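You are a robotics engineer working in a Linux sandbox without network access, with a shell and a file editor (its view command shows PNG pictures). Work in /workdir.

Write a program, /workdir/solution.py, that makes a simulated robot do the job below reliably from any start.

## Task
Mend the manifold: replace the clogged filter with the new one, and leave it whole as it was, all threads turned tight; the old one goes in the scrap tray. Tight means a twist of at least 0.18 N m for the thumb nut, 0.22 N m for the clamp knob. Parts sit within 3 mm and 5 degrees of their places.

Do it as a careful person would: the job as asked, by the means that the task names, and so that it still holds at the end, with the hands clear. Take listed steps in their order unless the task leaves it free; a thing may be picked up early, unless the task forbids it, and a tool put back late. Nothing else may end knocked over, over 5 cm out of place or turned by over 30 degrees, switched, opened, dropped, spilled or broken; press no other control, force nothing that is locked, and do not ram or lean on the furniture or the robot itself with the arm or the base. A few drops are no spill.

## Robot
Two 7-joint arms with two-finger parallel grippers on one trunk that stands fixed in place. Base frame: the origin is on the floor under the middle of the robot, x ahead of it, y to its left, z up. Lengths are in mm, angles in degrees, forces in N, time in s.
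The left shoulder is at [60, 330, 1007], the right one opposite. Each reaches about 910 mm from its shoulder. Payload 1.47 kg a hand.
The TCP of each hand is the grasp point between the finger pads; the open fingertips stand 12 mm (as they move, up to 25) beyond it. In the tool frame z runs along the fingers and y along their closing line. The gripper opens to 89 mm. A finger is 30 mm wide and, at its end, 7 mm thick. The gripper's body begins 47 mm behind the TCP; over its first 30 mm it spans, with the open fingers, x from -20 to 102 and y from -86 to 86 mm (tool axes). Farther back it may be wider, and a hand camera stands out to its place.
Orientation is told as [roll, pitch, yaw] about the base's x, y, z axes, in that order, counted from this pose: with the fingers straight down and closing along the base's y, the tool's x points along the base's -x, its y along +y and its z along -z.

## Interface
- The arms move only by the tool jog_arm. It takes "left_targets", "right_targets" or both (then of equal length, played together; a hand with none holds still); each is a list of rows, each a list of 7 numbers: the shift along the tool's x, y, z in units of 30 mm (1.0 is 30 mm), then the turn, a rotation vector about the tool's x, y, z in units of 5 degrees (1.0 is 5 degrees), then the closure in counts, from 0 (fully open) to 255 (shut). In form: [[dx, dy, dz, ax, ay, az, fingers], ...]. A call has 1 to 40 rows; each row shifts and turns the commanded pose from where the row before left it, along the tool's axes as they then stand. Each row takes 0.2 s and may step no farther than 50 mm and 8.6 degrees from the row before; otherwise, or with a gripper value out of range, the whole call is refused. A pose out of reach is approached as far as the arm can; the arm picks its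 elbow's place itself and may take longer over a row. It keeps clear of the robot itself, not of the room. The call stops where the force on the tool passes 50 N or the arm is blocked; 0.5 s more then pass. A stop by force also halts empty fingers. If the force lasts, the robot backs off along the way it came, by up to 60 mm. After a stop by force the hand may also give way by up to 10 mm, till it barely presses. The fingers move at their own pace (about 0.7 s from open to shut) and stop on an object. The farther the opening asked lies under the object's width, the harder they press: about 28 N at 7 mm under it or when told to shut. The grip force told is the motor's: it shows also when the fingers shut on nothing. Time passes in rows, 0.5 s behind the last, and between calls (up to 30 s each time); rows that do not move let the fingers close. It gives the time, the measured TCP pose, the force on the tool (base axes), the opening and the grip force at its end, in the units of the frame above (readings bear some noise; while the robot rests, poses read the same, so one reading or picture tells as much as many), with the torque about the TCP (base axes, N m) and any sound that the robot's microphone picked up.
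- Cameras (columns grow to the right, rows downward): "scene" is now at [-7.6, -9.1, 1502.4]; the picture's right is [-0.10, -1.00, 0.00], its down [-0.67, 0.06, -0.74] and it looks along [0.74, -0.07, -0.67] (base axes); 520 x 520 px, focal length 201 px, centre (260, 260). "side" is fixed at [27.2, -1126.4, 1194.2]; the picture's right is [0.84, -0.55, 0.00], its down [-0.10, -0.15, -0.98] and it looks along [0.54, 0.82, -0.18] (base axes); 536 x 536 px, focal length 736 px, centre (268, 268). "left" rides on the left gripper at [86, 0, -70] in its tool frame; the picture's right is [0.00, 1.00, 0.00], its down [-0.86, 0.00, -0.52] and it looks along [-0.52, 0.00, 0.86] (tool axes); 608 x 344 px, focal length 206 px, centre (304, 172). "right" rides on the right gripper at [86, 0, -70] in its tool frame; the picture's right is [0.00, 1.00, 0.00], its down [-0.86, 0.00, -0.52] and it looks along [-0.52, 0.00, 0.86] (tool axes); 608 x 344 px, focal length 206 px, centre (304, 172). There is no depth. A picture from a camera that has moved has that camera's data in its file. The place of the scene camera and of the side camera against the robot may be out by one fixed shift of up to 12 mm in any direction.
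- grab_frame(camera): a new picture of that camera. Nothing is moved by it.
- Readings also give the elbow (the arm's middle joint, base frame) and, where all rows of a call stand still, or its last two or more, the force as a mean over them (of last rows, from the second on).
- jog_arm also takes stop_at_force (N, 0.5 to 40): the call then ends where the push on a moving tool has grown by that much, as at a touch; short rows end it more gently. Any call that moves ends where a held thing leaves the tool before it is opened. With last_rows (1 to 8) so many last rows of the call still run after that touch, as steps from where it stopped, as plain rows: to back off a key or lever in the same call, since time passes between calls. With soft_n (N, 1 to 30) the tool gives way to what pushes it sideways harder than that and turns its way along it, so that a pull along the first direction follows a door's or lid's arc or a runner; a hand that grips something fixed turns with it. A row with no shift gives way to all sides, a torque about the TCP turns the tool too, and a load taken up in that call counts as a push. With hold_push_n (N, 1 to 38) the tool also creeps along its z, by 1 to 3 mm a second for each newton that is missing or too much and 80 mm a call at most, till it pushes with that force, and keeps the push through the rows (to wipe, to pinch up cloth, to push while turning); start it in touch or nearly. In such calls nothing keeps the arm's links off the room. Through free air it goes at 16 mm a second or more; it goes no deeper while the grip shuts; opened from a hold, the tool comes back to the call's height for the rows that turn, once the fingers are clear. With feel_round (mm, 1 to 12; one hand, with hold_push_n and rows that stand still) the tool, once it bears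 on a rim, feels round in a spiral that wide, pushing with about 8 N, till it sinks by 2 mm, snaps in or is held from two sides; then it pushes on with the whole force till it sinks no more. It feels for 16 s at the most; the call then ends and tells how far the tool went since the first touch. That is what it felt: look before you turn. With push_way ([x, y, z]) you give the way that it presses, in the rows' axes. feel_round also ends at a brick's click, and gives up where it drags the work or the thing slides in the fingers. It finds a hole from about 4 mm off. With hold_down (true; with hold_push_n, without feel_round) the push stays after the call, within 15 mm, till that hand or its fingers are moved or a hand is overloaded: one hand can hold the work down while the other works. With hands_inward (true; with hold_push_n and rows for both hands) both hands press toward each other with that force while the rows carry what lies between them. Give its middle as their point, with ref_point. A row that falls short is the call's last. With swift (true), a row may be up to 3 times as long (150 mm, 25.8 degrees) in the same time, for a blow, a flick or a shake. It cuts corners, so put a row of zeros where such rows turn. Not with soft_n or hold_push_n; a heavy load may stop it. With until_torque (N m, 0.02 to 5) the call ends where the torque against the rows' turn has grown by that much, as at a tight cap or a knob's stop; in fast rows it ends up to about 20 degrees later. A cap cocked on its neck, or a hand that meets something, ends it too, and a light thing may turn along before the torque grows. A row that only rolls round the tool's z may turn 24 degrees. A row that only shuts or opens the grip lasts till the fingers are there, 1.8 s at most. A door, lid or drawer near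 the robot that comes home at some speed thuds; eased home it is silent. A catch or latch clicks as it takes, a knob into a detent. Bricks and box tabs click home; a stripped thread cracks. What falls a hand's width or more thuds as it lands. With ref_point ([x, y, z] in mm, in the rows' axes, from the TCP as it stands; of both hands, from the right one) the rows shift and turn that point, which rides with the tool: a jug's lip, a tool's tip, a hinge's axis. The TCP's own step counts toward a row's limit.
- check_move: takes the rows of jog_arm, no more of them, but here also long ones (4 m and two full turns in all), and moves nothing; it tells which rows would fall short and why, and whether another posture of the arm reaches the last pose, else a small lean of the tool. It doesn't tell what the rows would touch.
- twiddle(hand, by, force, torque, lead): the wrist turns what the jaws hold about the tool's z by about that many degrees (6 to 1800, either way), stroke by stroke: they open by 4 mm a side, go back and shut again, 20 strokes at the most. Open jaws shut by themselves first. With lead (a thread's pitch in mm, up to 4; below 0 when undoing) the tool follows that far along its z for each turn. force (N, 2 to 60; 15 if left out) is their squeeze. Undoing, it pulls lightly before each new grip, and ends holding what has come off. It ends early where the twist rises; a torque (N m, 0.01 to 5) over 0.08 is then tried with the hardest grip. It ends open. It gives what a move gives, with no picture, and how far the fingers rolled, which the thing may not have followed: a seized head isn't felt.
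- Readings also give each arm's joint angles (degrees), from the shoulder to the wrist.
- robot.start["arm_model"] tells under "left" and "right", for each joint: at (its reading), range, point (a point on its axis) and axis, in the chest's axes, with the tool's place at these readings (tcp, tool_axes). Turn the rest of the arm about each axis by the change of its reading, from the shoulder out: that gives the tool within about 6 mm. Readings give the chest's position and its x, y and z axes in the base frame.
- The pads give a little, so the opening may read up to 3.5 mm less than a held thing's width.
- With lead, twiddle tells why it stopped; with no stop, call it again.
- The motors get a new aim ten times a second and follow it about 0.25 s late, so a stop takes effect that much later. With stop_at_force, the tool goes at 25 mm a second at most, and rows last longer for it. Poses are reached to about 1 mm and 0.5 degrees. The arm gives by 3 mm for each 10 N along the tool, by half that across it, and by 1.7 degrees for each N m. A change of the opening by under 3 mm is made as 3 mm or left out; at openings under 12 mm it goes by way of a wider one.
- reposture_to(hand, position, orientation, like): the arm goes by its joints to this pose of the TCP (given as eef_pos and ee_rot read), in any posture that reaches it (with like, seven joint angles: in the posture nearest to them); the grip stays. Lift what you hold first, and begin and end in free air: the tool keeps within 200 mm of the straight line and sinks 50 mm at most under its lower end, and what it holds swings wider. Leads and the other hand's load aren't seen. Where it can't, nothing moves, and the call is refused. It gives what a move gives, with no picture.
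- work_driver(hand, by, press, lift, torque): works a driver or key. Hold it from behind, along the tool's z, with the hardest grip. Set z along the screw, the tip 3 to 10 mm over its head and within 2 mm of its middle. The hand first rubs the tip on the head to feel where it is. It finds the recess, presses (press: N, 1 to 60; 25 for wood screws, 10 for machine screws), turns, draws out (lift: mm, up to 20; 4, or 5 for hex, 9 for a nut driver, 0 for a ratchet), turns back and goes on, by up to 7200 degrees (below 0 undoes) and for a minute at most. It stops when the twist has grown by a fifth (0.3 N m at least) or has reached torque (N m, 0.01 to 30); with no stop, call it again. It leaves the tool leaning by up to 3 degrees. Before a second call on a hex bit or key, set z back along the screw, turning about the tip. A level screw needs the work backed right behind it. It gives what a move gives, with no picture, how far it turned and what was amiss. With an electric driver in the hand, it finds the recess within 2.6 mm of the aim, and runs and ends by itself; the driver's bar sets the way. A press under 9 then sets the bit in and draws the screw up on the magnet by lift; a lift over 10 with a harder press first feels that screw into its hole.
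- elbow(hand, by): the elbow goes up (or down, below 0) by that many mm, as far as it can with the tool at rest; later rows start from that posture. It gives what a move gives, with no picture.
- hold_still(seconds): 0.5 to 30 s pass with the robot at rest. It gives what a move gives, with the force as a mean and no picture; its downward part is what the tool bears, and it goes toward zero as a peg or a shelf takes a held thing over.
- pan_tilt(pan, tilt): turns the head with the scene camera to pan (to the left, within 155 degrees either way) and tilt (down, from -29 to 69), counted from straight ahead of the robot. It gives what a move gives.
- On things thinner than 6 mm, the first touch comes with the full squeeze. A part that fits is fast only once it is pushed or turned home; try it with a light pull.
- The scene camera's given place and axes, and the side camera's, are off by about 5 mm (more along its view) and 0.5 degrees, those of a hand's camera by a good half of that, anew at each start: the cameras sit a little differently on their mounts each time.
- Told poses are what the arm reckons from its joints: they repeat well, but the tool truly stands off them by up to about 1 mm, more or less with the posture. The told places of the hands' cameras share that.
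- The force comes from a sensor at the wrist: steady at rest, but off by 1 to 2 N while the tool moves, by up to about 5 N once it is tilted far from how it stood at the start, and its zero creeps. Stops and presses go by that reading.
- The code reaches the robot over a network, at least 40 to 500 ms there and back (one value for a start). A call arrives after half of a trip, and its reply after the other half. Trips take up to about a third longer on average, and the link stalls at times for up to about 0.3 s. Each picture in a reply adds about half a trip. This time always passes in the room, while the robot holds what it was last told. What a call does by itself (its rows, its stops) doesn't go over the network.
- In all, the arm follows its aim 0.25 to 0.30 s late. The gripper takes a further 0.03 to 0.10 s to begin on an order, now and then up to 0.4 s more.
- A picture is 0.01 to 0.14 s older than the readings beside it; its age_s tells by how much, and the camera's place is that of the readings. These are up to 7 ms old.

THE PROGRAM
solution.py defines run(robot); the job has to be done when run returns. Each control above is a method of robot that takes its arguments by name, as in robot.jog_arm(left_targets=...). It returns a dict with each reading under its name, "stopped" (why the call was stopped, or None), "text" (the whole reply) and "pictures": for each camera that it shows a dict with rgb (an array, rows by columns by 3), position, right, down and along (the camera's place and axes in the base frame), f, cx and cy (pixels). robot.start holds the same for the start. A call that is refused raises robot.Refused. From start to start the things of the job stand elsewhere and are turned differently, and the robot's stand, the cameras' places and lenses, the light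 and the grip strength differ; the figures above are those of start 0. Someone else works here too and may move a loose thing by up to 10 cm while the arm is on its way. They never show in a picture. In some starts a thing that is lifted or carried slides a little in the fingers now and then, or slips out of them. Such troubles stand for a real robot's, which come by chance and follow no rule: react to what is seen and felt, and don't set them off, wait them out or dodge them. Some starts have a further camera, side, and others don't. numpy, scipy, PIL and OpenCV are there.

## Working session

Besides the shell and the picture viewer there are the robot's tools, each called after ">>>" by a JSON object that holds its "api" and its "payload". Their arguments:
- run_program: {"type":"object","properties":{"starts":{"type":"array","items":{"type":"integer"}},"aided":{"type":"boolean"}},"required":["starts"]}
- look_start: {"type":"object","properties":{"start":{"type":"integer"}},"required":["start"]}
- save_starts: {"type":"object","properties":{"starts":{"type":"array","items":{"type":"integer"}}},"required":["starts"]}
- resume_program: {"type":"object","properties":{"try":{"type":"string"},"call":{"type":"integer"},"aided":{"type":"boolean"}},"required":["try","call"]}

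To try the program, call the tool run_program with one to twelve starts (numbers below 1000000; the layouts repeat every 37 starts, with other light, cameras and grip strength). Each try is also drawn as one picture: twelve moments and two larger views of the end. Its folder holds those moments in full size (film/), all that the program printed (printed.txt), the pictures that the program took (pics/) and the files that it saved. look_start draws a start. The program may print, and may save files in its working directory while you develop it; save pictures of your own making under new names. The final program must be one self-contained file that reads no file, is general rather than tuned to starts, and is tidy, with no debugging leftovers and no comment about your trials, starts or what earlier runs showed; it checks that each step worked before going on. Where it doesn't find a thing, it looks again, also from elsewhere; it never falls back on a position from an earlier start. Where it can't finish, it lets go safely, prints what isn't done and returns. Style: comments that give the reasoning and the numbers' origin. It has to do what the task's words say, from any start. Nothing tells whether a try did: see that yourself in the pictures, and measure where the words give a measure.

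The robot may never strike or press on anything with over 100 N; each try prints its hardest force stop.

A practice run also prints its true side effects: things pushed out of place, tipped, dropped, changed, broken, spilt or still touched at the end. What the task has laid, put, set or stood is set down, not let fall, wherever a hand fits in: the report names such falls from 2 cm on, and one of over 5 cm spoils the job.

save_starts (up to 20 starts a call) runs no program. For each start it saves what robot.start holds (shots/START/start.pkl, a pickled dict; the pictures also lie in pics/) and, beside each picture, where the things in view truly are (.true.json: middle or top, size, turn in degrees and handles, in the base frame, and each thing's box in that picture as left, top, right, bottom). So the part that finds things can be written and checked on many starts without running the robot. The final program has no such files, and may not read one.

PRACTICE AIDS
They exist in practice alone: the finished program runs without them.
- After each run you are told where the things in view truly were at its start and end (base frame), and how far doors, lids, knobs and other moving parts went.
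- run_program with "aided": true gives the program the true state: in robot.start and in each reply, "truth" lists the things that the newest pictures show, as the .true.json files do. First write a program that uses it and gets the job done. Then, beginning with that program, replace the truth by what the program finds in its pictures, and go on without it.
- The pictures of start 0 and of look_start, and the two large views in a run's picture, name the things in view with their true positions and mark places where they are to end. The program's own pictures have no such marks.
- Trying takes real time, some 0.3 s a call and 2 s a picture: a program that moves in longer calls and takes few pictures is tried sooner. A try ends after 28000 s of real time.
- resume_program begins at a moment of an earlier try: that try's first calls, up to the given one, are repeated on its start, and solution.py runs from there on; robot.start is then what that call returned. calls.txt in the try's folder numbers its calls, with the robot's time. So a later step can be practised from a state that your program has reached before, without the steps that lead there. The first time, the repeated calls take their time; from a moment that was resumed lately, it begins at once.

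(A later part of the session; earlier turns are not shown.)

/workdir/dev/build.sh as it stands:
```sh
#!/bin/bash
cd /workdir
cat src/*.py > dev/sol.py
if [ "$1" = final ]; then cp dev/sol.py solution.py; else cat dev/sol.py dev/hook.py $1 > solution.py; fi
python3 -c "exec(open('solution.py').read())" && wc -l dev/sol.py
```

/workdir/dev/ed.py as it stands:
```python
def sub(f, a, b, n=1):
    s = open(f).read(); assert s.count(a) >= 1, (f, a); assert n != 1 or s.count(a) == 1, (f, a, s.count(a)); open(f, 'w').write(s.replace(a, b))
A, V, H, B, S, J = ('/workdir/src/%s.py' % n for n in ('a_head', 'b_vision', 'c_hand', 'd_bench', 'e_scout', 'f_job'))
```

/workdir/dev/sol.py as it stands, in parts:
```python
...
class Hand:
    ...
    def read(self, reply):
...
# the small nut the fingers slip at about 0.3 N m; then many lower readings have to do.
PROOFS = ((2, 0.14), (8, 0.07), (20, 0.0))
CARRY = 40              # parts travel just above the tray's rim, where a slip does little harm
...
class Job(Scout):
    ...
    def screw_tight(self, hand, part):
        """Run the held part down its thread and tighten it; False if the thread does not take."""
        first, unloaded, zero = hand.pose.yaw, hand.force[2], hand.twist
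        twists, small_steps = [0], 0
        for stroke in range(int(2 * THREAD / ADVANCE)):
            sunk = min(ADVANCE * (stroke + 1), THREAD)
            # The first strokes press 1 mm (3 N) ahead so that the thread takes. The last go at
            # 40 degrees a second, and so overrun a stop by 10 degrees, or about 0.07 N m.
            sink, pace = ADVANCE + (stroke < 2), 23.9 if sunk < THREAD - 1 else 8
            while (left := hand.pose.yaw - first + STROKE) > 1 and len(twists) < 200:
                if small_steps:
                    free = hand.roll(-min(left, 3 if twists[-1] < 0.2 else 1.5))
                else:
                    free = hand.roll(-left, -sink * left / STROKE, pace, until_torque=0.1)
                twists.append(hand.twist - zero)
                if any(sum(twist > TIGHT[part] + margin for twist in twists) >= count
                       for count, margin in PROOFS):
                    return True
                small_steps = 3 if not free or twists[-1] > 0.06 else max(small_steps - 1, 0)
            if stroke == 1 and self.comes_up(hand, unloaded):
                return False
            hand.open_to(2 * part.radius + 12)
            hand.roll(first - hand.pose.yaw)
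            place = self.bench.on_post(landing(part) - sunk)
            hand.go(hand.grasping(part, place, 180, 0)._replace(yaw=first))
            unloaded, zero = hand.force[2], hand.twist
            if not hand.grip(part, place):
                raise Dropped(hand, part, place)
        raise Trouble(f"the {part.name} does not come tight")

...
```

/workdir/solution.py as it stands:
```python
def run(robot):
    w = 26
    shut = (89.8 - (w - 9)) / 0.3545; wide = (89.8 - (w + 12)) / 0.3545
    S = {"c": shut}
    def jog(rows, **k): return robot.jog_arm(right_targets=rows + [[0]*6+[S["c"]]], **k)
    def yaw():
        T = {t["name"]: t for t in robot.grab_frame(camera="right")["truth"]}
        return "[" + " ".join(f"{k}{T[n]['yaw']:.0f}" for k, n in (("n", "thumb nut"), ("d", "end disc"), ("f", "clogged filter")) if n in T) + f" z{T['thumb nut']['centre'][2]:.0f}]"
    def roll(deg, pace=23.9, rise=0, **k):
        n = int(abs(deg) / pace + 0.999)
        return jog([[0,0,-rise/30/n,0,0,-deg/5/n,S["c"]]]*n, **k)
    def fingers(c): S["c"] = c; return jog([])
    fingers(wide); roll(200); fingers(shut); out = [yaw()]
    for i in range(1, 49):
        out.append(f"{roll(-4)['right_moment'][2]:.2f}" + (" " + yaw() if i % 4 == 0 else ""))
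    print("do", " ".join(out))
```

```bash
cd /workdir && cat src/a_head.py src/c_hand.py
```

```text
"""Mend the manifold: take its stack off the post, swap the filter, build it up again.

The stack is, from the top: clamp knob, fiber washer, bowl, thumb nut, end disc, filter.
Everything is found with the hand cameras and confirmed by touch or by a second look.
A part that has been moved or has slipped from the fingers is searched for and stood up again.
Lengths are in mm, angles in degrees, forces in N and torques in N m.
"""
from collections import namedtuple
from contextlib import suppress
from itertools import product

import cv2
import numpy as np
from scipy.optimize import least_squares
from scipy.spatial.transform import Rotation

UP = np.array([0.0, 0.0, 1.0])


class Trouble(Exception):
    """A step has failed and cannot be made good."""


class Mishap(Trouble):
    """A move has gone wrong, but the step may be tried again."""


class Dropped(Trouble):
    """The carried part has left the fingers."""

    def __init__(self, hand, part, place):
        super().__init__(f"the {part.name} slipped from the fingers")
        self.hand, self.part, self.place = hand, part, place


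# ---------------------------------------------------------------------------------------
# The parts. All are round, so a few measures taken from close pictures describe them.
#   seat:    height of the foot above the bench when the part is in its place
#   bite:    how far below its top the fingertips take it (flat parts: all but 0.5 mm)
#   rests:   the tilts at which it can lie on a level surface
#   rims:    its visible circles, as (radius, height, end face +1/-1/0, lies on the wall)
#   patches: its coloured rings, as (radius, height, end face or 0 for the wall, colour);
#            the first one's colour is what the part is searched for by
#   wall:    heights between which it has its full radius
Part = namedtuple("Part", "name radius height seat bite rests rims patches wall")


def ring(name, radius, bore, height, seat, bite, colour, band=None):
    """A part that is alike at both ends; band is the height of its coloured end rings."""
    rims = [(r, h, face, r == radius) for r in (radius, bore)
            for h, face in ((height, 1), (0, -1))]
    patches = [((radius + bore) / 2, h, face, colour) for h, face in ((height, 1), (0, -1))]
    if band:
        rims += [(radius, band, 0, True), (radius, height - band, 0, True)]
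    inset = (band or height) / 2
    patches += [(radius, inset, 0, colour), (radius, height - inset, 0, colour)]
    return Part(name, radius, height, seat, bite, (0, 90, 180), tuple(rims), tuple(patches), (0, height))


KNOB = Part("clamp knob", 19, 25, 142, 15, (0, 52, 90, 180),
            ((19, 25, 1, True), (19, 14, -1, True), (2.2, 25, 1, False), (8, 0, -1, False)),
            ((12, 25, 1, "black"), (0.6, 25, 1, "yellow"), (19, 20, 0, "black"),
             (14, 14, -1, "black"), (8, 3, 0, "black")), (14, 25))
# Seen from right above, the knob's black top shines grey.
KNOB_FROM_ABOVE = KNOB._replace(patches=((12, 25, 1, "dull"), (0.6, 25, 1, "yellow")))
BOWL = Part("filter bowl", 25.5, 94, 44, 32, (0, 90, 180),
            ((22.5, 94, 1, False), (3.1, 94, 1, False), (25.5, 90.5, 0, True),
             (25.5, 61, 0, True), (25.5, 30, 0, True), (25.5, 0, -1, True)),
            ((25.5, 38, 0, "green"), (25.5, 53, 0, "green"), (1, 94, 1, "black")), (0, 90))
WASHER = ring("fiber washer", 11, 3.3, 4, 138, 3.5, "red")
NUT = ring("thumb nut", 13, 5.2, 11, 114, 9, "brass")
DISC = ring("end disc", 16, 5.4, 6, 108, 5.5, "black")
OLD_FILTER = ring("clogged filter", 14, 10.4, 60, 48, 20, "beige", band=5)
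NEW_FILTER = ring("new filter", 14, 10.4, 60, 48, 20, "blue", band=5)

COVERS = (KNOB, WASHER, BOWL, NUT, DISC)        # what lies over the filter, from the top
STACK_TOP = KNOB.seat + KNOB.height
ROD_TOP = 155           # tip of the post above the bench
BLOCK_TOP = 42          # top of the block that the post stands on
THREAD = 6              # both threads run this far from their first turn to their seat
TIGHT = {NUT: 0.18, KNOB: 0.22}     # the twists that the task asks for
TRAY_SIZE = (150, 110)
TRAY_REACH = np.hypot(*TRAY_SIZE) / 2       # from its middle to its corners
TRAY_RIM, TRAY_FLOOR = 30, 4

# Where a part is: the middle of its foot, and the direction from there to its top.
Place = namedtuple("Place", "foot axis")


def unit(vector):
    return vector / np.linalg.norm(vector, axis=-1, keepdims=True)


def heading(angle):
    """The level direction at this angle from the base's x."""
    return np.array([np.cos(np.radians(angle)), np.sin(np.radians(angle)), 0.0])


def leaning(tilt, toward):
    """The direction that is tilted from the vertical by so much, toward this heading."""
    return np.cos(np.radians(tilt)) * UP + np.sin(np.radians(tilt)) * heading(toward)


def apart(a, b):
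    """Distance of two points as seen from above."""
    return np.hypot(a[..., 0] - b[..., 0], a[..., 1] - b[..., 1])


def middle(part, place):
    return place.foot + place.axis * part.height / 2


def centred(part, point, axis):
    """The place of a part whose middle is at this point."""
    return Place(point - axis * part.height / 2, axis)


def turned_over(part, place):
    """The place with the part's ends changed round and its widest stretch where it was."""
    return Place(place.foot + sum(part.wall) * place.axis, -place.axis)


def lowest(part, place):
    """The level of the part's lowest point."""
    return place.foot[2] + min(height * place.axis[2] - radius * np.hypot(*place.axis[:2])
                               for radius, height, _, _ in part.rims)


def laid_on(level, part, place):
    """The place, raised or lowered till the part touches this level."""
    return Place(place.foot + (level - lowest(part, place)) * UP, place.axis)


def stands(place):
    return place.axis[2] > 0.9999


def landing(part):
    """The height at which a part that is let down the post comes to rest."""
    return part.seat + THREAD * (part in TIGHT)


def is_tall(part):
    return part.height > 2 * part.radius


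def is_ring(part):
    return part.wall == (0, part.height)


# ---------------------------------------------------------------------------------------
# Moving

# A pose of the tool. Its fingers always close along a level line: from straight down it is
# leant (camera side up, if positive) and then turned about the vertical.
Pose = namedtuple("Pose", "p yaw lean")
# A part in the fingers: its foot in the tool's axes, and the lean at which it is upright.
Held = namedtuple("Held", "part foot lean")
DOWN = np.diag([-1.0, 1.0, -1.0])

# The wrist's bearing is counted from the direction shoulder to tool. At 180 the camera is on
# the far side and the last joint in its middle; 45 to 315 keeps that joint off its stops.
BEARINGS = sorted(range(45, 316, 15), key=lambda bearing: abs(bearing - 180))
LEANS = (0, 10, 20, 30, 40)         # leaning draws the wrist back, and so adds to the reach
# Beyond these leans the gripper's body or the wrist comes down onto the bench.
LEAST_LEAN, MOST_LEAN = -30, 62
REACH = 645                         # shoulder to wrist; the arm's model is straight at 649
ELBOW_UP = [35, -7, -26, 102, -3, 85, -81]      # joint angles with the elbow over the shoulder


def attitude(yaw, lean):
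    """The tool's axes, as columns."""
    return Rotation.from_euler("yz", [lean, yaw], degrees=True).as_matrix() @ DOWN


def upright_at(axis):
    """The lean at which this direction, given in the tool's axes, points up."""
    return round(float(np.degrees(np.arctan2(axis[0], -axis[2]))), 1)


def between(a, b, share):
    return Pose(*(u + (v - u) * share for u, v in zip(a, b)))


def sweep(a, b):
    """How far the hand's outline moves between two poses; it lies about 115 mm out."""
    return np.linalg.norm(b.p - a.p) + 2 * np.hypot(b.yaw - a.yaw, b.lean - a.lean)


def raised(pose, by):
    return pose._replace(p=pose.p + by * UP)


def fingertip(opening):
    """How far the fingertips stand beyond the TCP: 12 mm when open and 25 at the most,
    as they swing on 55 mm links."""
    return np.sqrt(55 ** 2 - (opening / 2 - 8.9) ** 2) - 30


def way_to_put(part, upright):
    """The best way of resting that a held part can be brought to, as (its tilt, the lean)."""
    options = [(180, np.clip(upright, LEAST_LEAN, MOST_LEAN))]
    # Any part settles from 8 degrees off, and a flat one falls flat from 50 (it balances at 67);
    # it is let go at a small lean, lest the fingers' corners keep it high off the bench.
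    flat = part.height < part.radius
    for tilt, sign, turn in product(part.rests, (1, -1), (0, 360, -360)):
        exact = upright + sign * tilt + turn
        falls_flat = flat and tilt != 90
        lean = np.clip(exact, -20 if flat else LEAST_LEAN, 35 if falls_flat else MOST_LEAN)
        if abs(lean - exact) <= (50 if falls_flat else 8):
            options.append((tilt, lean))
    return min(options, key=lambda option: (option[0], abs(option[1])))


# Points on the outline of the gripper's body, the camera and the flange, in the tool's axes.
BODY = np.array([(x, y, -47) for x in np.linspace(-20, 102, 6) for y in np.linspace(-45, 45, 5)]
                + [(x, y, z) for x in (-50, 105) for y in (-45, -22, 0, 22, 45) for z in (-95, -140)])
RIM = np.array([heading(angle) for angle in range(0, 360, 45)])


class Hand:
    """One arm with its gripper and camera."""

    def __init__(self, robot, name):
        self.robot, self.name = robot, name
        self.side = 1 if name == "left" else -1
        self.shoulder = np.add(robot.start["chest position"], [60, 330 * self.side, 0])
        # It waits before its own shoulder, out of the other's way.
        self.home = Pose(self.shoulder + [390, 70 * self.side, 45], self.side * 180.0, 0.0)
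        self.held, self.closure = None, 0.0
        self.cramped = False            # whether the arm has got into a posture of short reach
        self.read(robot.start)
        self.take_stock(near=self.yaw_for(self.p, 180 + robot.start[name + "_joint angles"][6]))
        picture = robot.start["pictures"][name]
        self.camera_at = self.R.T @ (picture["position"] - self.p)
        self.camera_axes = self.R.T @ np.column_stack([picture[k] for k in ("right", "down", "along")])
        self.camera_error = np.zeros(6)

    def read(self, reply):
        self.p = np.array(reply[self.name + "_eef_pos"], float)
        self.R = Rotation.from_euler("xyz", reply[self.name + "_ee_rot"], degrees=True).as_matrix() @ DOWN
        self.opening = reply[self.name + "_opening"]
        self.force = np.array(reply[self.name + "_ft_force"], float)
        self.twist = reply[self.name + "_moment"][2]
        # A steep lean can wind the arm up: joint 1 or 3 goes far round, or the wrist turns over.
        j1, _, j3, _, j5, j6, _ = reply[self.name + "_joint angles"]
        self.cramped |= abs(j1) > 120 or abs(j3) > 90 or (j6 < 0 and abs(j5) > 90)

    def take_stock(self, near=None):
        """Count on from the measured pose, as the robot does after a stop. Of the yaws that
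        are whole turns apart, take the one in the wrist's range, or the one nearest to near."""
        self.aim_p, self.aim_R = self.p, self.R
        near = self.yaw_for(self.p, 180) if near is None else near
        yaw = near + (np.degrees(np.arctan2(-self.R[0, 1], self.R[1, 1])) - near + 180) % 360 - 180
        self.pose = Pose(self.p, yaw, np.degrees(np.arctan2(self.R[2, 0], -self.R[2, 2])))

    def look(self):
        return View(self.robot.grab_frame(camera=self.name)["pictures"][self.name], self)

    # Poses

    def yaw_for(self, point, bearing):
        way = point - self.shoulder
        return np.degrees(np.arctan2(way[1], way[0])) + self.side * bearing

    def wrist(self, pose):
        """By the arm's model the wrist's middle lies 247 mm behind the TCP and 76 mm off the
        tool's axis; at full reach that is toward the shoulder."""
        z = attitude(pose.yaw, pose.lean)[:, 2]
        behind = pose.p - 247 * z
        return behind + 76 * unit(np.cross(z, np.cross(self.shoulder - behind, z)))

    def stretch(self, pose):
        return np.linalg.norm(self.wrist(pose) - self.shoulder)

    def reaches(self, pose):
        bearing = self.side * (pose.yaw - self.yaw_for(pose.p, 0))
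        return 30 < bearing < 330 and self.stretch(pose) < REACH

    def above(self, pose, by):
        """The pose raised by so much, or as far as the arm reaches."""
        while by > 0 and self.stretch(raised(pose, by)) > REACH - 1:
            by -= 3
        return raised(pose, max(by, 0))

    def aimed(self, point, distance, bearing, lean, aside=0):
        """The pose whose z axis points at this point from this distance."""
        yaw = self.yaw_for(point, bearing)
        return Pose(point - attitude(yaw, lean) @ [0, self.side * aside, distance], yaw, lean)

    def grasping(self, part, place, bearing, lean):
        """The pose for taking a part, with the middle of the bite between the fingertips."""
        upside_down = is_tall(part) and place.axis[2] < -0.3
        point = place.foot + place.axis * (part.bite / 2 if upside_down else part.height - part.bite / 2)
        depth = part.bite / 2 if stands(place) else max(part.bite / 2, 6)
        # The fingers stay 0.5 mm above what the part rests on. Where a leaning finger's lower
        # corner would not, they take it up to 9 mm nearer to that corner, and then less deeply.
        room = point[2] - lowest(part, place) - 0.5
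        sin, cos = abs(np.sin(np.radians(lean))), np.cos(np.radians(lean))
        shift = np.clip(15 - (room - depth * cos) / sin, 0, 9) if lean else 0
        depth = min(depth, (room - (15 - shift) * sin) / cos)
        yaw = self.yaw_for(point, bearing)
        in_tool = [-np.sign(lean) * shift, 0, fingertip(2 * part.radius) - depth]
        return Pose(point - attitude(yaw, lean) @ in_tool, yaw, lean)

    def can_lift(self, part, foot, lean, by):
        """Whether the arm reaches a part that stands here, and lifts it by so much."""
        grasp = self.grasping(part, Place(foot, UP), 180, lean)
        return max(self.stretch(grasp), self.stretch(raised(grasp, by))) < REACH - 3

    def carrying(self, foot, yaw):
        """The pose in which the held part stands upright with its foot at this point."""
        return Pose(foot - attitude(yaw, self.held.lean) @ self.held.foot, yaw, self.held.lean)

    def touching_down(self, spot, yaw, lean):
        """The pose in which the held part, or else a finger, comes down on this spot."""
        pose = Pose(np.zeros(3), yaw, lean)
        centre = middle(self.held.part, self.held_place(pose))
        return pose._replace(p=spot - [*centre[:2], self.tips(pose, self.opening)[:, 2].min()])

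    def held_place(self, pose=None):
        """Where the held part is in this pose, or by the last reading."""
        p, R = (pose.p, attitude(pose.yaw, pose.lean)) if pose else (self.p, self.R)
        return Place(p + R @ self.held.foot, R @ attitude(0, self.held.lean)[2])

    def load(self, spare=0):
        """What the fingers hold (one part or none), as points on its rims in the tool's axes."""
        if not self.held:
            return []
        part, foot, lean = self.held
        rims = [(radius + spare) * RIM + height * UP for radius, height, _, _ in part.rims]
        return [foot + np.vstack(rims) @ attitude(0, lean)]

    def tips(self, pose, opening):
        """Points, about 25 mm apart, on the outline of the fingers and of what they hold."""
        tip = fingertip(opening)
        fingers = [(x, side * (opening / 2 + y), z) for x in (-15, 0, 15) for side in (1, -1)
                   for y, z in ((0, tip), (8, tip), (16, 0), (28, -22), (42, -47))]
        return pose.p + np.vstack([fingers, *self.load()]) @ attitude(pose.yaw, pose.lean).T

    def body(self, pose):
        """Points on the outline of the rest of the hand, and under the wrist (55 mm thick)."""
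        return np.vstack([pose.p + BODY @ attitude(pose.yaw, pose.lean).T,
                          self.wrist(pose) + 40 * RIM - 55 * UP])

    # Motions

    def play(self, steps, **options):
        """Run (shift, turn) steps in the tool's axes; True if nothing stopped them."""
        rows = [[float(v) for v in (*(shift / 30), *(turn / 5), self.closure)] for shift, turn in steps]
        rows.append([0.0] * 6 + [self.closure])       # a still row lets the arm settle
        for first in range(0, len(rows), 40):
            reply = self.robot.jog_arm(**{self.name + "_targets": rows[first:first + 40]}, **options)
            self.read(reply)
            if reply["stopped"]:
                self.take_stock()
                break
        # The fingers are told to shut 9 mm too far, so without the part they close in.
        if self.held and (self.opening < 2 * self.held.part.radius - 5
                          or "left the tool" in (reply["stopped"] or "")):
            dropped, self.held = Dropped(self, self.held.part, self.held_place()), None
            raise dropped
        return not reply["stopped"]

    def take_posture(self):
        """Whatever the arm's posture is, bring its elbow up and its camera half way round."""
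        pose = Pose(self.shoulder + [440, -50 * self.side, 95], self.side * 90.0, 0.0)
        with suppress(self.robot.Refused):      # then the straight way has to do
            self.read(self.robot.reposture_to(hand=self.name, position=pose.p.tolist(),
                                              orientation=[0, 0, pose.yaw], like=ELBOW_UP))
            self.take_stock()
        self.cramped = False
        self.go(pose)

    def go(self, pose, pace=35.0, touch=None, bound=False):
        """Move straight to the pose, by pace mm a row. With touch, stop at that force and
        return False. bound says that the hand holds something that is fixed."""
        start = self.pose._replace(p=self.aim_p)
        askew = Rotation.from_matrix(self.aim_R @ attitude(start.yaw, start.lean).T).as_rotvec()
        turn = np.hypot(pose.yaw - start.yaw, pose.lean - start.lean) + np.degrees(np.linalg.norm(askew))
        count = int(max(1, np.ceil(np.linalg.norm(pose.p - start.p) / pace), np.ceil(turn / 8)))
        steps = []
        for share in np.arange(1, count + 1) / count:
            p, yaw, lean = between(start, pose, share)
            R = Rotation.from_rotvec(askew * (1 - share)).as_matrix() @ attitude(yaw, lean)
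            steps.append((self.aim_R.T @ (p - self.aim_p),
                          Rotation.from_matrix(self.aim_R.T @ R).as_rotvec(degrees=True)))
            self.aim_p, self.aim_R = p, R
        self.pose = pose
        if not self.play(steps, **({"stop_at_force": touch} if touch else {})):
            if touch:
                return False
            raise Mishap(f"the {self.name} arm was stopped on its way")
        if not bound:
            if np.linalg.norm(self.p - pose.p) > 5:
                self.take_stock()
                self.cramped = True
                raise Mishap(f"the {self.name} arm fell short of a pose")
            # Rows are relative, so the reckoned aim drifts off the robot's own. Taking over
            # half of each miss removes the drift without chasing the 0.3 mm of scatter.
            miss = Rotation.from_matrix(self.R @ self.aim_R.T).as_rotvec()
            self.aim_p = (self.aim_p + self.p) / 2
            self.aim_R = Rotation.from_rotvec(miss / 2).as_matrix() @ self.aim_R
        return True

    def roll(self, by, rise=0.0, pace=23.9, **options):
        """Turn the upright tool about its axis (anticlockwise from above, if positive) by pace
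        degrees a row, rising as it goes; True if nothing stopped it."""
        count = int(np.ceil(abs(by) / pace))
        self.aim_p = self.aim_p - rise * self.aim_R[:, 2]
        self.aim_R = self.aim_R @ Rotation.from_euler("z", -by, degrees=True).as_matrix()
        self.pose = Pose(self.pose.p + rise * UP, self.pose.yaw + by, self.pose.lean)
        return self.play([(-rise / count * UP, -by / count * UP)] * count, **options)

    def open_to(self, opening):
        """Opening and counts are in line: 89.8 mm at 0, and 0.3545 mm less for each count."""
        self.held = None
        self.closure = float(np.clip((89.8 - opening) / 0.3545, 0, 255))
        self.play([])

    def grip(self, part, place):
        """Close on a part; True if the fingers stopped at its width."""
        self.open_to(2 * part.radius - 9)
        if abs(self.opening - 2 * part.radius) > 3:
            return False
        self.hold(part, place)
        return True

    def hold(self, part, place):
        """Note a part as held; closing has centred it between the fingers and laid it along them."""
        lean = upright_at(place.axis @ attitude(self.pose.yaw, self.pose.lean))
        centre = (middle(part, place) - self.p) @ self.R * [1, 0, 1]
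        self.held = Held(part, centre - attitude(0, lean)[2] * part.height / 2, lean)

    def let_go(self, part, rise):
        self.open_to(2 * part.radius + 14)
        with suppress(Mishap):          # the next route starts from wherever this ends
            self.go(self.above(self.pose, rise), pace=10)
```

```bash
cd /workdir && python3 - <<'E'
exec(open('/workdir/dev/ed.py').read())
sub(J, "PROOFS = ((2, 0.14), (8, 0.07), (20, 0.0))", "PROOFS = ((2, 0.14), (8, 0.07), (45, 0.0))")
sub(J, "len(twists) < 200", "len(twists) < 300")
E
dev/build.sh; cat dev/mkresume.py; cat /tmp/T1002 | head -c 600; echo; TT="$(cat /tmp/T1002)" TO=10 python3 dev/mkresume.py 065_start1002 9
```

```text
1596 dev/sol.py
"""mkresume.py run step_index [extra.py] -> solution.py that goes on from the start of that bring step; prints the call"""
import sys,re,subprocess
run,k=sys.argv[1],int(sys.argv[2])
L=open(f'/workdir/runs/{run}/trace.txt').read().split('\n')
nums=lambda s:[float(x) for x in re.findall(r'-?\d+\.\d+',s)]
cams=[nums(l.split('cam')[1]) for l in L if '< calibrate' in l]
sv=nums(next(l for l in L if '< survey' in l).split('=')[1])
hands=[re.search(r'calibrate\((\w+)',l)[1] for l in L if '> calibrate' in l]
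br=[i for i,l in enumerate(L) if '> bring' in l]; i=br[k-1]
import os
if os.environ.get('AT'): i=max(j for j,l in enumerate(L) if l and int(re.search(r'#(\d+)',l)[1])<=int(os.environ['AT']))+1
call=int(os.environ.get('AT') or re.search(r'#(\d+)',L[i])[1]); T={}
for l in L[:i]:
    m=re.search(r'TRUTH ([a-z ]+) (\[.*\])',l)
    if m: T[m[1]]=eval(m[2])
T.update(eval(os.environ.get('TT','{}')))
extra=f'''
_steps = Job.steps
def _resume_init(s, robot):
    _T["job"] = s; _T["n"] = {call}
    st = dict(robot.start); st.setdefault("chest position", [0.1, 0.1, 1006.8])
    pics = {{}}
    for c in ("left", "right"):
        r = robot.r.grab_frame(camera=c); pics[c] = r["pictures"][c]
        for q, v in r.items(): st.setdefault(q, v)
    st["pictures"] = pics; robot.start = st
    _jinit(s, robot)
    a = np.array({sv}); s.bench = b = Bench(a[:3], a[3:6], (a[6:9], a[9:12]), (a[12:15], a[15:18]))
    for n, e in zip({hands}, {cams}):
        h = next(h for h in s.hands if h.name == n); h.camera_error = np.array(e); h.take_stock()
        h.closure = float(np.clip((89.8 - h.opening) / 0.3545, 0, 255))
    s.main = next(h for h in s.hands if h.name == {hands[0]!r})
    T = {T}
    for p in (*COVERS, OLD_FILTER, NEW_FILTER):
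        if p.name in T:
            c = np.array(T[p.name]); f = c - p.height / 2 * UP
            if apart(c, b.post) < 5: b.forget(p); b.stack[p] = p.seat
            else: b.note(p, Place(np.append(f[:2], b.level if f[2] < 742.5 else b.tray[2]), UP))
Job.__init__ = _resume_init
Job.steps = lambda s: _steps(s)[{k}:{os.environ.get('TO','')}]
'''
if len(sys.argv)>3: extra+=open(sys.argv[3]).read()
open('/tmp/extra.py','w').write(extra); subprocess.run(['/workdir/dev/build.sh','/tmp/extra.py']); print('call',call,L[i])
{'filter bowl':[590,0,787],'fiber washer':[661,-300,742],'clamp knob':[580,-290,752],'thumb nut':[590,-370,745.5],'clogged filter':[615,215,774],'new filter':[640,-150,818],'end disc':[640,-150,851]}

1596 dev/sol.py
call 315   615.6 #315 > bring(thumb nut,fn,fn)
```

>>> {"api": "resume_program", "payload": {"try": "065_start1002", "call": 315}}

```text
start 1002: the program ran to its end; ended at 909 s after 174 calls; force stops 0; side effects: none; picture: runs/076_start1002/film.png
truly, at the start (base frame, mm): bowl seal middle [640.0, -150.0, 782.0], turned -90.0 degrees; new filter middle [698.0, -468.0, 770.0], turned -109.0 degrees; filter bowl middle [640.0, -150.0, 831.0], turned -90.0 degrees; fiber washer middle [640.0, -150.0, 880.0], turned -90.0 degrees; clamp knob middle [640.0, -150.0, 894.0], turned -90.0 degrees; scrap top [610.0, 210.0, 744.0], turned -53.0 degrees
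truly, at the end (base frame, mm): bowl seal middle [640.0, -150.0, 782.0], turned -90.0 degrees; new filter middle [640.0, -150.0, 818.0], turned -114.0 degrees; end disc middle [640.0, -150.0, 851.0], turned -87.0 degrees; filter bowl middle [590.0, 0.0, 787.0], turned -90.0 degrees; fiber washer middle [661.0, -300.0, 742.0], turned -89.0 degrees; thumb nut middle [640.0, -150.0, 859.0], turned -128.0 degrees; clamp knob middle [580.0, -290.0, 752.0], turned 167.0 degrees; clogged filter middle [615.0, 215.0, 774.0], turned -93.0 degrees; scrap top [610.0, 210.0, 744.0], turned -53.0 degrees; scrap tray middle [610.0, 210.0, 755.0], turned -53.0 degrees
t 909.0 calls 487 views 7 cpu 3
```

```bash
cd /workdir && cat dev/verify.py; python3 dev/verify.py 076; grep -n "roll(" runs/076_start1002/trace.txt | tail -90 | cut -c1-170 | awk 'NR%3==0'
```

```text
import re,sys,glob
for f in sorted(sum((glob.glob(f'/workdir/runs/{a}*/trace.txt') for a in sys.argv[1:]),[])):
    L=open(f).read().split('\n'); out=[]
    lvl=[float(x) for x in re.findall(r'-?\d+\.\d+',next(l for l in L if '< survey' in l).split('post')[1])[:3]][2]
    for i,l in enumerate(L):
        if '< screw_tight = True' in l:
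            j=max(k for k in range(i) if '> screw_tight' in L[k]); name=re.search(r'screw_tight\(\w+,([a-z ]+)',L[j])[1]
            rolls=[x for x in L[j:i] if 'roll(' in x]; M=[float(re.search(r' M (-?[\d.]+)',x)[1]) for x in rolls]
            g=max(k for k in range(j,i) if 'grip(' in L[k]); zero=float(re.search(r' M (-?[\d.]+)',L[g-2])[1]) if ' M ' in L[g-2] else float(re.search(r' M (-?[\d.]+)',L[g-1])[1])
            turn=sum(float(re.search(r'roll\(\w+,(-?[\d.]+)',x)[1]) for x in rolls if re.search(r'roll\(\w+,-',x) and '= True' in x)
            out.append(f"{name[:5]} max {max(M)-zero:.2f} last {M[-1]-zero:.2f} n {len(M)} z {float(re.search(r' z ([0-9.]+)',rolls[-1])[1])-lvl:.1f}")
    print(f.split('/')[-2],' | '.join(out),'| sounds',[re.sub(r'.*SOUND ','',l)[:60] for l in L if 'SOUND' in l],'locates',sum('> locate' in l for l in L),'mishaps',sum(l.count('Mishap') for l in L))
109:  793.0 #396     roll(right,-3) = True err [-0.13 0.06 -0.16] z 880.7 yaw -37 F [-0.70 -0.30 0.40] M 0.050 w 25.3 g 28.0 J [-5, 34, 29, 88, -18, 62, -115]
112:  796.8 #399     roll(right,-3) = True err [-0.13 0.06 -0.16] z 880.7 yaw -46 F [0.20 0.10 -0.10] M 0.060 w 25.3 g 27.6 J [-4, 34, 27, 88, -17, 62, -106]
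115:  800.5 #402     roll(right,-3) = True err [-0.13 0.06 -0.16] z 880.7 yaw -55 F [-0.20 -0.20 0.00] M 0.110 w 25.3 g 27.1 J [-3, 33, 26, 88, -16, 61, -98]
118:  804.4 #405     roll(right,-3) = True err [-0.13 0.06 -0.16] z 880.7 yaw -64 F [0.40 0.00 -0.30] M 0.110 w 25.3 g 27.4 J [-2, 33, 24, 88, -15, 61, -90]
121:  808.0 #408     roll(right,-3) = True err [-0.13 0.16 -0.16] z 880.7 yaw -73 F [0.20 0.10 0.00] M 0.120 w 25.3 g 27.5 J [0, 33, 23, 88, -14, 61, -81]
124:  811.8 #411     roll(right,-3) = True err [-0.13 0.36 -0.26] z 880.6 yaw -82 F [0.00 0.00 -0.20] M 0.190 w 25.3 g 27.9 J [0, 32, 21, 88, -13, 61, -73]
127:  815.5 #414     roll(right,-1.50) = True err [-0.03 -0.04 -0.26] z 880.6 yaw -90 F [-0.10 0.10 0.10] M 0.180 w 25.6 g 28.1 J [1, 32, 20, 88, -12, 61, -66]
130:  819.2 #417     roll(right,-3) = True err [-0.03 -0.24 -0.26] z 880.6 yaw -99 F [-0.50 0.20 0.10] M 0.170 w 25.9 g 28.0 J [2, 32, 18, 88, -11, 60, -58]
133:  823.0 #420     roll(right,-3) = True err [0.07 0.16 -0.36] z 880.5 yaw -108 F [0.10 0.50 -0.20] M 0.110 w 25.9 g 27.8 J [4, 32, 17, 88, -10, 61, -49]
136:  826.6 #423     roll(right,-3) = True err [0.17 0.26 -0.36] z 880.5 yaw -117 F [-0.60 0.00 0.40] M 0.140 w 25.3 g 27.3 J [5, 32, 15, 88, -9, 60, -41]
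139:  830.2 #426     roll(right,-3) = True err [0.37 0.46 -0.36] z 880.5 yaw -126 F [-0.10 -0.60 0.00] M 0.170 w 25.6 g 28.1 J [6, 31, 13, 88, -8, 60, -32]
142:  834.6 #429     roll(right,-3) = True err [0.27 0.16 -0.26] z 880.6 yaw -135 F [0.30 0.10 -3.10] M 0.190 w 25.9 g 28.0 J [7, 31, 12, 88, -7, 60, -24]
145:  838.5 #432     roll(right,-3) = True err [0.37 0.16 0.14] z 881.0 yaw -144 F [-0.20 -0.30 -1.50] M 0.020 w 25.6 g 28.1 J [8, 31, 10, 88, -6, 60, -15]
148:  842.1 #435     roll(right,-3) = True err [0.67 0.26 0.64] z 881.5 yaw -153 F [-0.80 0.50 -0.60] M 0.190 w 25.3 g 28.1 J [9, 31, 9, 88, -5, 60, -7]
151:  845.8 #438     roll(right,-1.50) = True err [0.87 0.26 0.74] z 881.6 yaw -160 F [0.30 -0.60 -0.50] M 0.210 w 25.6 g 27.6 J [10, 31, 8, 88, -4, 60, 0]
154:  849.5 #441     roll(right,-3) = True err [0.87 0.06 0.84] z 881.7 yaw -168 F [0.10 0.00 -0.30] M 0.170 w 25.9 g 28.0 J [11, 31, 6, 88, -3, 60, 6]
157:  853.1 #444     roll(right,-3) = True err [0.87 -0.04 0.94] z 881.8 yaw -175 F [0.30 -0.40 -0.50] M 0.110 w 25.9 g 27.6 J [12, 31, 5, 88, -3, 60, 13]
160:  857.6 #447     roll(right,-3) = True err [0.77 -0.14 1.04] z 881.9 yaw -184 F [1.00 -0.60 -0.30] M -0.030 w 25.6 g 27.4 J [14, 30, 3, 89, -2, 60, 22]
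163:  861.3 #450     roll(right,-3) = True err [-0.13 -0.14 1.04] z 881.9 yaw -193 F [-0.50 0.00 0.70] M 0.260 w 25.3 g 27.8 J [15, 30, 2, 88, -1, 60, 30]
166:  864.9 #453     roll(right,-1.50) = True err [-0.03 -0.04 1.04] z 881.9 yaw -198 F [-4.10 -1.00 1.10] M 0.240 w 25.6 g 28.3 J [16, 31, 1, 88, 0, 60, 34]
169:  868.6 #456     roll(right,-3) = True err [-0.23 -0.04 0.94] z 881.8 yaw -204 F [-0.10 0.10 -0.30] M 0.160 w 25.9 g 28.1 J [16, 30, 0, 89, 0, 59, 40]
172:  872.2 #459     roll(right,-3) = True err [-0.13 -0.04 0.84] z 881.7 yaw -213 F [1.00 0.50 -0.20] M 0.200 w 25.9 g 27.9 J [18, 30, -1, 89, 0, 60, 49]
175:  875.9 #462     roll(right,-3) = True err [-0.23 -0.04 0.74] z 881.6 yaw -222 F [0.50 0.40 0.00] M 0.080 w 25.6 g 27.7 J [19, 30, -2, 89, 1, 60, 57]
178:  879.5 #465     roll(right,-1.50) = True err [-0.33 0.26 0.74] z 881.6 yaw -229 F [-3.40 -0.90 0.50] M 0.280 w 25.3 g 27.8 J [20, 31, -3, 88, 2, 60, 64]
181:  883.1 #468     roll(right,-1.50) = True err [-0.33 0.26 0.74] z 881.6 yaw -234 F [-1.00 -0.10 0.70] M 0.330 w 25.6 g 27.6 J [20, 31, -4, 88, 2, 60, 68]
184:  886.8 #471     roll(right,-1.50) = True err [-0.43 0.46 0.64] z 881.5 yaw -238 F [-0.20 0.00 0.10] M 0.230 w 25.6 g 27.7 J [21, 31, -5, 88, 3, 60, 72]
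187:  890.5 #474     roll(right,-3) = True err [-0.03 -0.04 0.64] z 881.5 yaw -246 F [-1.80 -0.50 0.50] M 0.210 w 25.9 g 28.1 J [22, 31, -6, 88, 4, 60, 79]
190:  894.3 #477     roll(right,-3) = True err [-0.03 0.16 0.54] z 881.4 yaw -255 F [-0.20 0.50 -0.20] M 0.080 w 25.6 g 27.6 J [23, 31, -8, 88, 5, 60, 88]
193:  897.9 #480     roll(right,-3) = True err [-0.03 0.06 0.54] z 881.4 yaw -264 F [1.70 0.30 0.00] M 0.190 w 25.3 g 27.8 J [24, 31, -9, 88, 6, 60, 96]
196:  901.6 #483     roll(right,-1.50) = True err [-0.03 0.46 0.44] z 881.3 yaw -270 F [-0.50 1.90 0.50] M 0.280 w 25.6 g 28.1 J [25, 31, -10, 88, 6, 60, 101]Traceback (most recent call last):
  File "/workdir/dev/verify.py", line 4, in <module>
    lvl=[float(x) for x in re.findall(r'-?\d+\.\d+',next(l for l in L if '< survey' in l).split('post')[1])[:3]][2]
                                                    ~~~~^^^^^^^^^^^^^^^^^^^^^^^^^^^^^^^^^
StopIteration
```

```bash
cd /workdir && dev/build.sh && cat dev/hook.py | head -80
```

```text
1596 dev/sol.py


# ======== development tracing ========
import pickle as _pk, traceback as _tb, time as _time
_T = {"t": 0.0, "truth": None, "stack": [], "n": 0, "known": {}}
_LOG, _VIEWS = [], []
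def _fmt(x):
    if isinstance(x, Part): return x.name
    if isinstance(x, Hand): return x.name
    if isinstance(x, View): return f"view{x.index}"
    if isinstance(x, (float, np.floating)): return f"{x:.2f}"
    if isinstance(x, np.ndarray): return "[" + " ".join(f"{v:.2f}" for v in x.ravel()[:6]) + "]"
    if isinstance(x, (tuple, list)): return "(" + ",".join(_fmt(v) for v in x[:6]) + ")"
    if callable(x): return "fn"
    return str(x)
def _log(s): _LOG.append(f"{_T['t']:7.1f} #{_T['n']:<4d}" + " " * len(_T["stack"]) + s)
class _Robot:
    def __init__(s, r): s.r = r; s.start = r.start; s.Refused = r.Refused
    def __getattr__(s, k):
        def call(**a):
            rep = getattr(s.r, k)(**a); _T["n"] += 1
            _T["t"] = rep.get("time_s", _T["t"])
            for _h in ("left", "right"): _T[_h] = rep.get(_h + "_finger_force"); _T[_h + "j"] = rep.get(_h + "_joint angles")
            if k == "grab_frame":
                _T["pic"] = rep["pictures"][a["camera"]]; _T["truth"] = rep.get("truth")
                for t in rep.get("truth") or []:
                    c = np.array(t.get("centre", t.get("top"))); o = _T["known"].get(t["name"])
                    if o is None or np.abs(o[0] - c).max() > 0.5 or o[1] != t.get("tilt"): _log(f"  TRUTH {t['name']} {c.tolist()} tilt {t.get('tilt')}")
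                    _T["known"][t["name"]] = c, t.get("tilt")
            if rep.get("stopped") and "as much as was asked" not in rep["stopped"] and "amount asked" not in rep["stopped"]: _log(f"  STOP {rep.get('stopped')}")
            for ln in rep.get("text", "").split("\n"):
                if any(w in ln.lower() for w in ("sound", "heard", "thud", "crack", "click", "microph")): _log("  SOUND " + ln[:200])
            return rep
        return call
def _wrap(owner, name, after=None):
    f = getattr(owner, name)
    def g(*a, **k):
        head = name + "(" + ",".join([_fmt(x) for x in a if not isinstance(x, Job)] + [f"{q}={_fmt(v)}" for q, v in k.items()]) + ")"
        if owner is not Hand: _log("> " + head)
        _T["stack"].append(name + ":" + "/".join(x.name for x in a if isinstance(x, Part)))
        try: r = f(*a, **k)
        except Exception as e:
            _T["stack"].pop(); _log(f"! {head} {type(e).__name__} {e}"); raise
        _T["stack"].pop()
        extra = after(*a) if after else ""
        if owner is Hand or r is not None or extra: _log(("< " + name if owner is not Hand else head) + f" = {_fmt(r)} {extra}")
        return r
    setattr(owner, name, g)
def _state(h, *a): return f"err {_fmt(h.p - h.pose.p)} z {h.p[2]:.1f} yaw {h.pose.yaw:.0f} F {_fmt(h.force)} M {h.twist:.3f} w {h.opening} g {_T.get(h.name)} J {[int(x) for x in _T.get(h.name + 'j') or []]}"
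for _n in ("go", "roll", "grip"): _wrap(Hand, _n, _state)
for _n in [n for n in vars(Job) if not n.startswith("_") and n not in ("suits_post", "suits_tray", "rise_over_post", "pose_to_put", "steps", "seen_in_hand")]: _wrap(Job, _n)
for _n in ("sight", "examine"): _wrap(Scout, _n)
_wrap(Scout, "locate", lambda j, p, *a: f"{'stack' if p in j.bench.stack else 'loose'} middle {_fmt(middle(p, j.bench.place_of(p)))} axis {_fmt(j.bench.place_of(p).axis)}")
_wrap(Scout, "calibrate", lambda j, h: f"post {_fmt(j.bench.post)} cam {_fmt(h.camera_error)}")
_wrap(Scout, "survey", lambda j: f"post {_fmt(j.bench.post)} tray {_fmt(j.bench.tray)} leaflet {_fmt(j.bench.leaflet)} edge {_fmt(j.bench.edge)}")
_fit = fit
def fit(views, part, centre, span, level):
    _T["quiet"] = True
    try: r = _fit(views, part, centre, span, level)
    finally: _T["quiet"] = False
    _log(f"  fit {_fmt(views)} {part.name} from {_fmt(centre)}: {r[0]:.2f} middle {_fmt(middle(part, r[1]))} axis {_fmt(r[1].axis)}")
    return r
_init = View.__init__
def _vinit(s, picture, hand):
    _init(s, picture, hand); s.index = len(_VIEWS)
    _VIEWS.append(dict(pic=picture, p=hand.p, R=hand.R, hand=hand.name, opening=hand.opening, at=hand.camera_at, axes=hand.camera_axes, err=hand.camera_error.copy(),
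                       truth=_T["truth"], stack=list(_T["stack"]), held=hand.held and (hand.held.part.name, hand.held.foot, hand.held.lean), t=_T["t"], call=_T["n"], matches=[],
                       post=None if _T["job"].bench is None else _T["job"].bench.post.copy()))
    _log(f"view{s.index} {hand.name}")
View.__init__ = _vinit
_match = match
def match(view, part, place, span, directions=LEVEL):
    r = _match(view, part, place, span, directions)
    if _T.get("quiet"): return r
    _VIEWS[view.index]["matches"].append((part.name, tuple(place), span, directions, r[0], tuple(r[1])))
    if (r[0] > 0.45 and (span != 8 or _T["stack"][-1].split(":")[0] not in ("check_grip", "park") or np.linalg.norm(r[1].foot - place.foot) > 6)) or len(directions) == 1 or _T["stack"][-1].startswith("measure"): _log(f"  match view{view.index} {part.name} {r[0]:.2f} at {_fmt(r[1].foot)} axis {_fmt(r[1].axis)} moved {_fmt(r[1].foot - place.foot)}")
    return r
_jinit = Job.__init__
def _ji(s, robot): _T["job"] = s; _jinit(s, robot)
Job.__init__ = _ji
```

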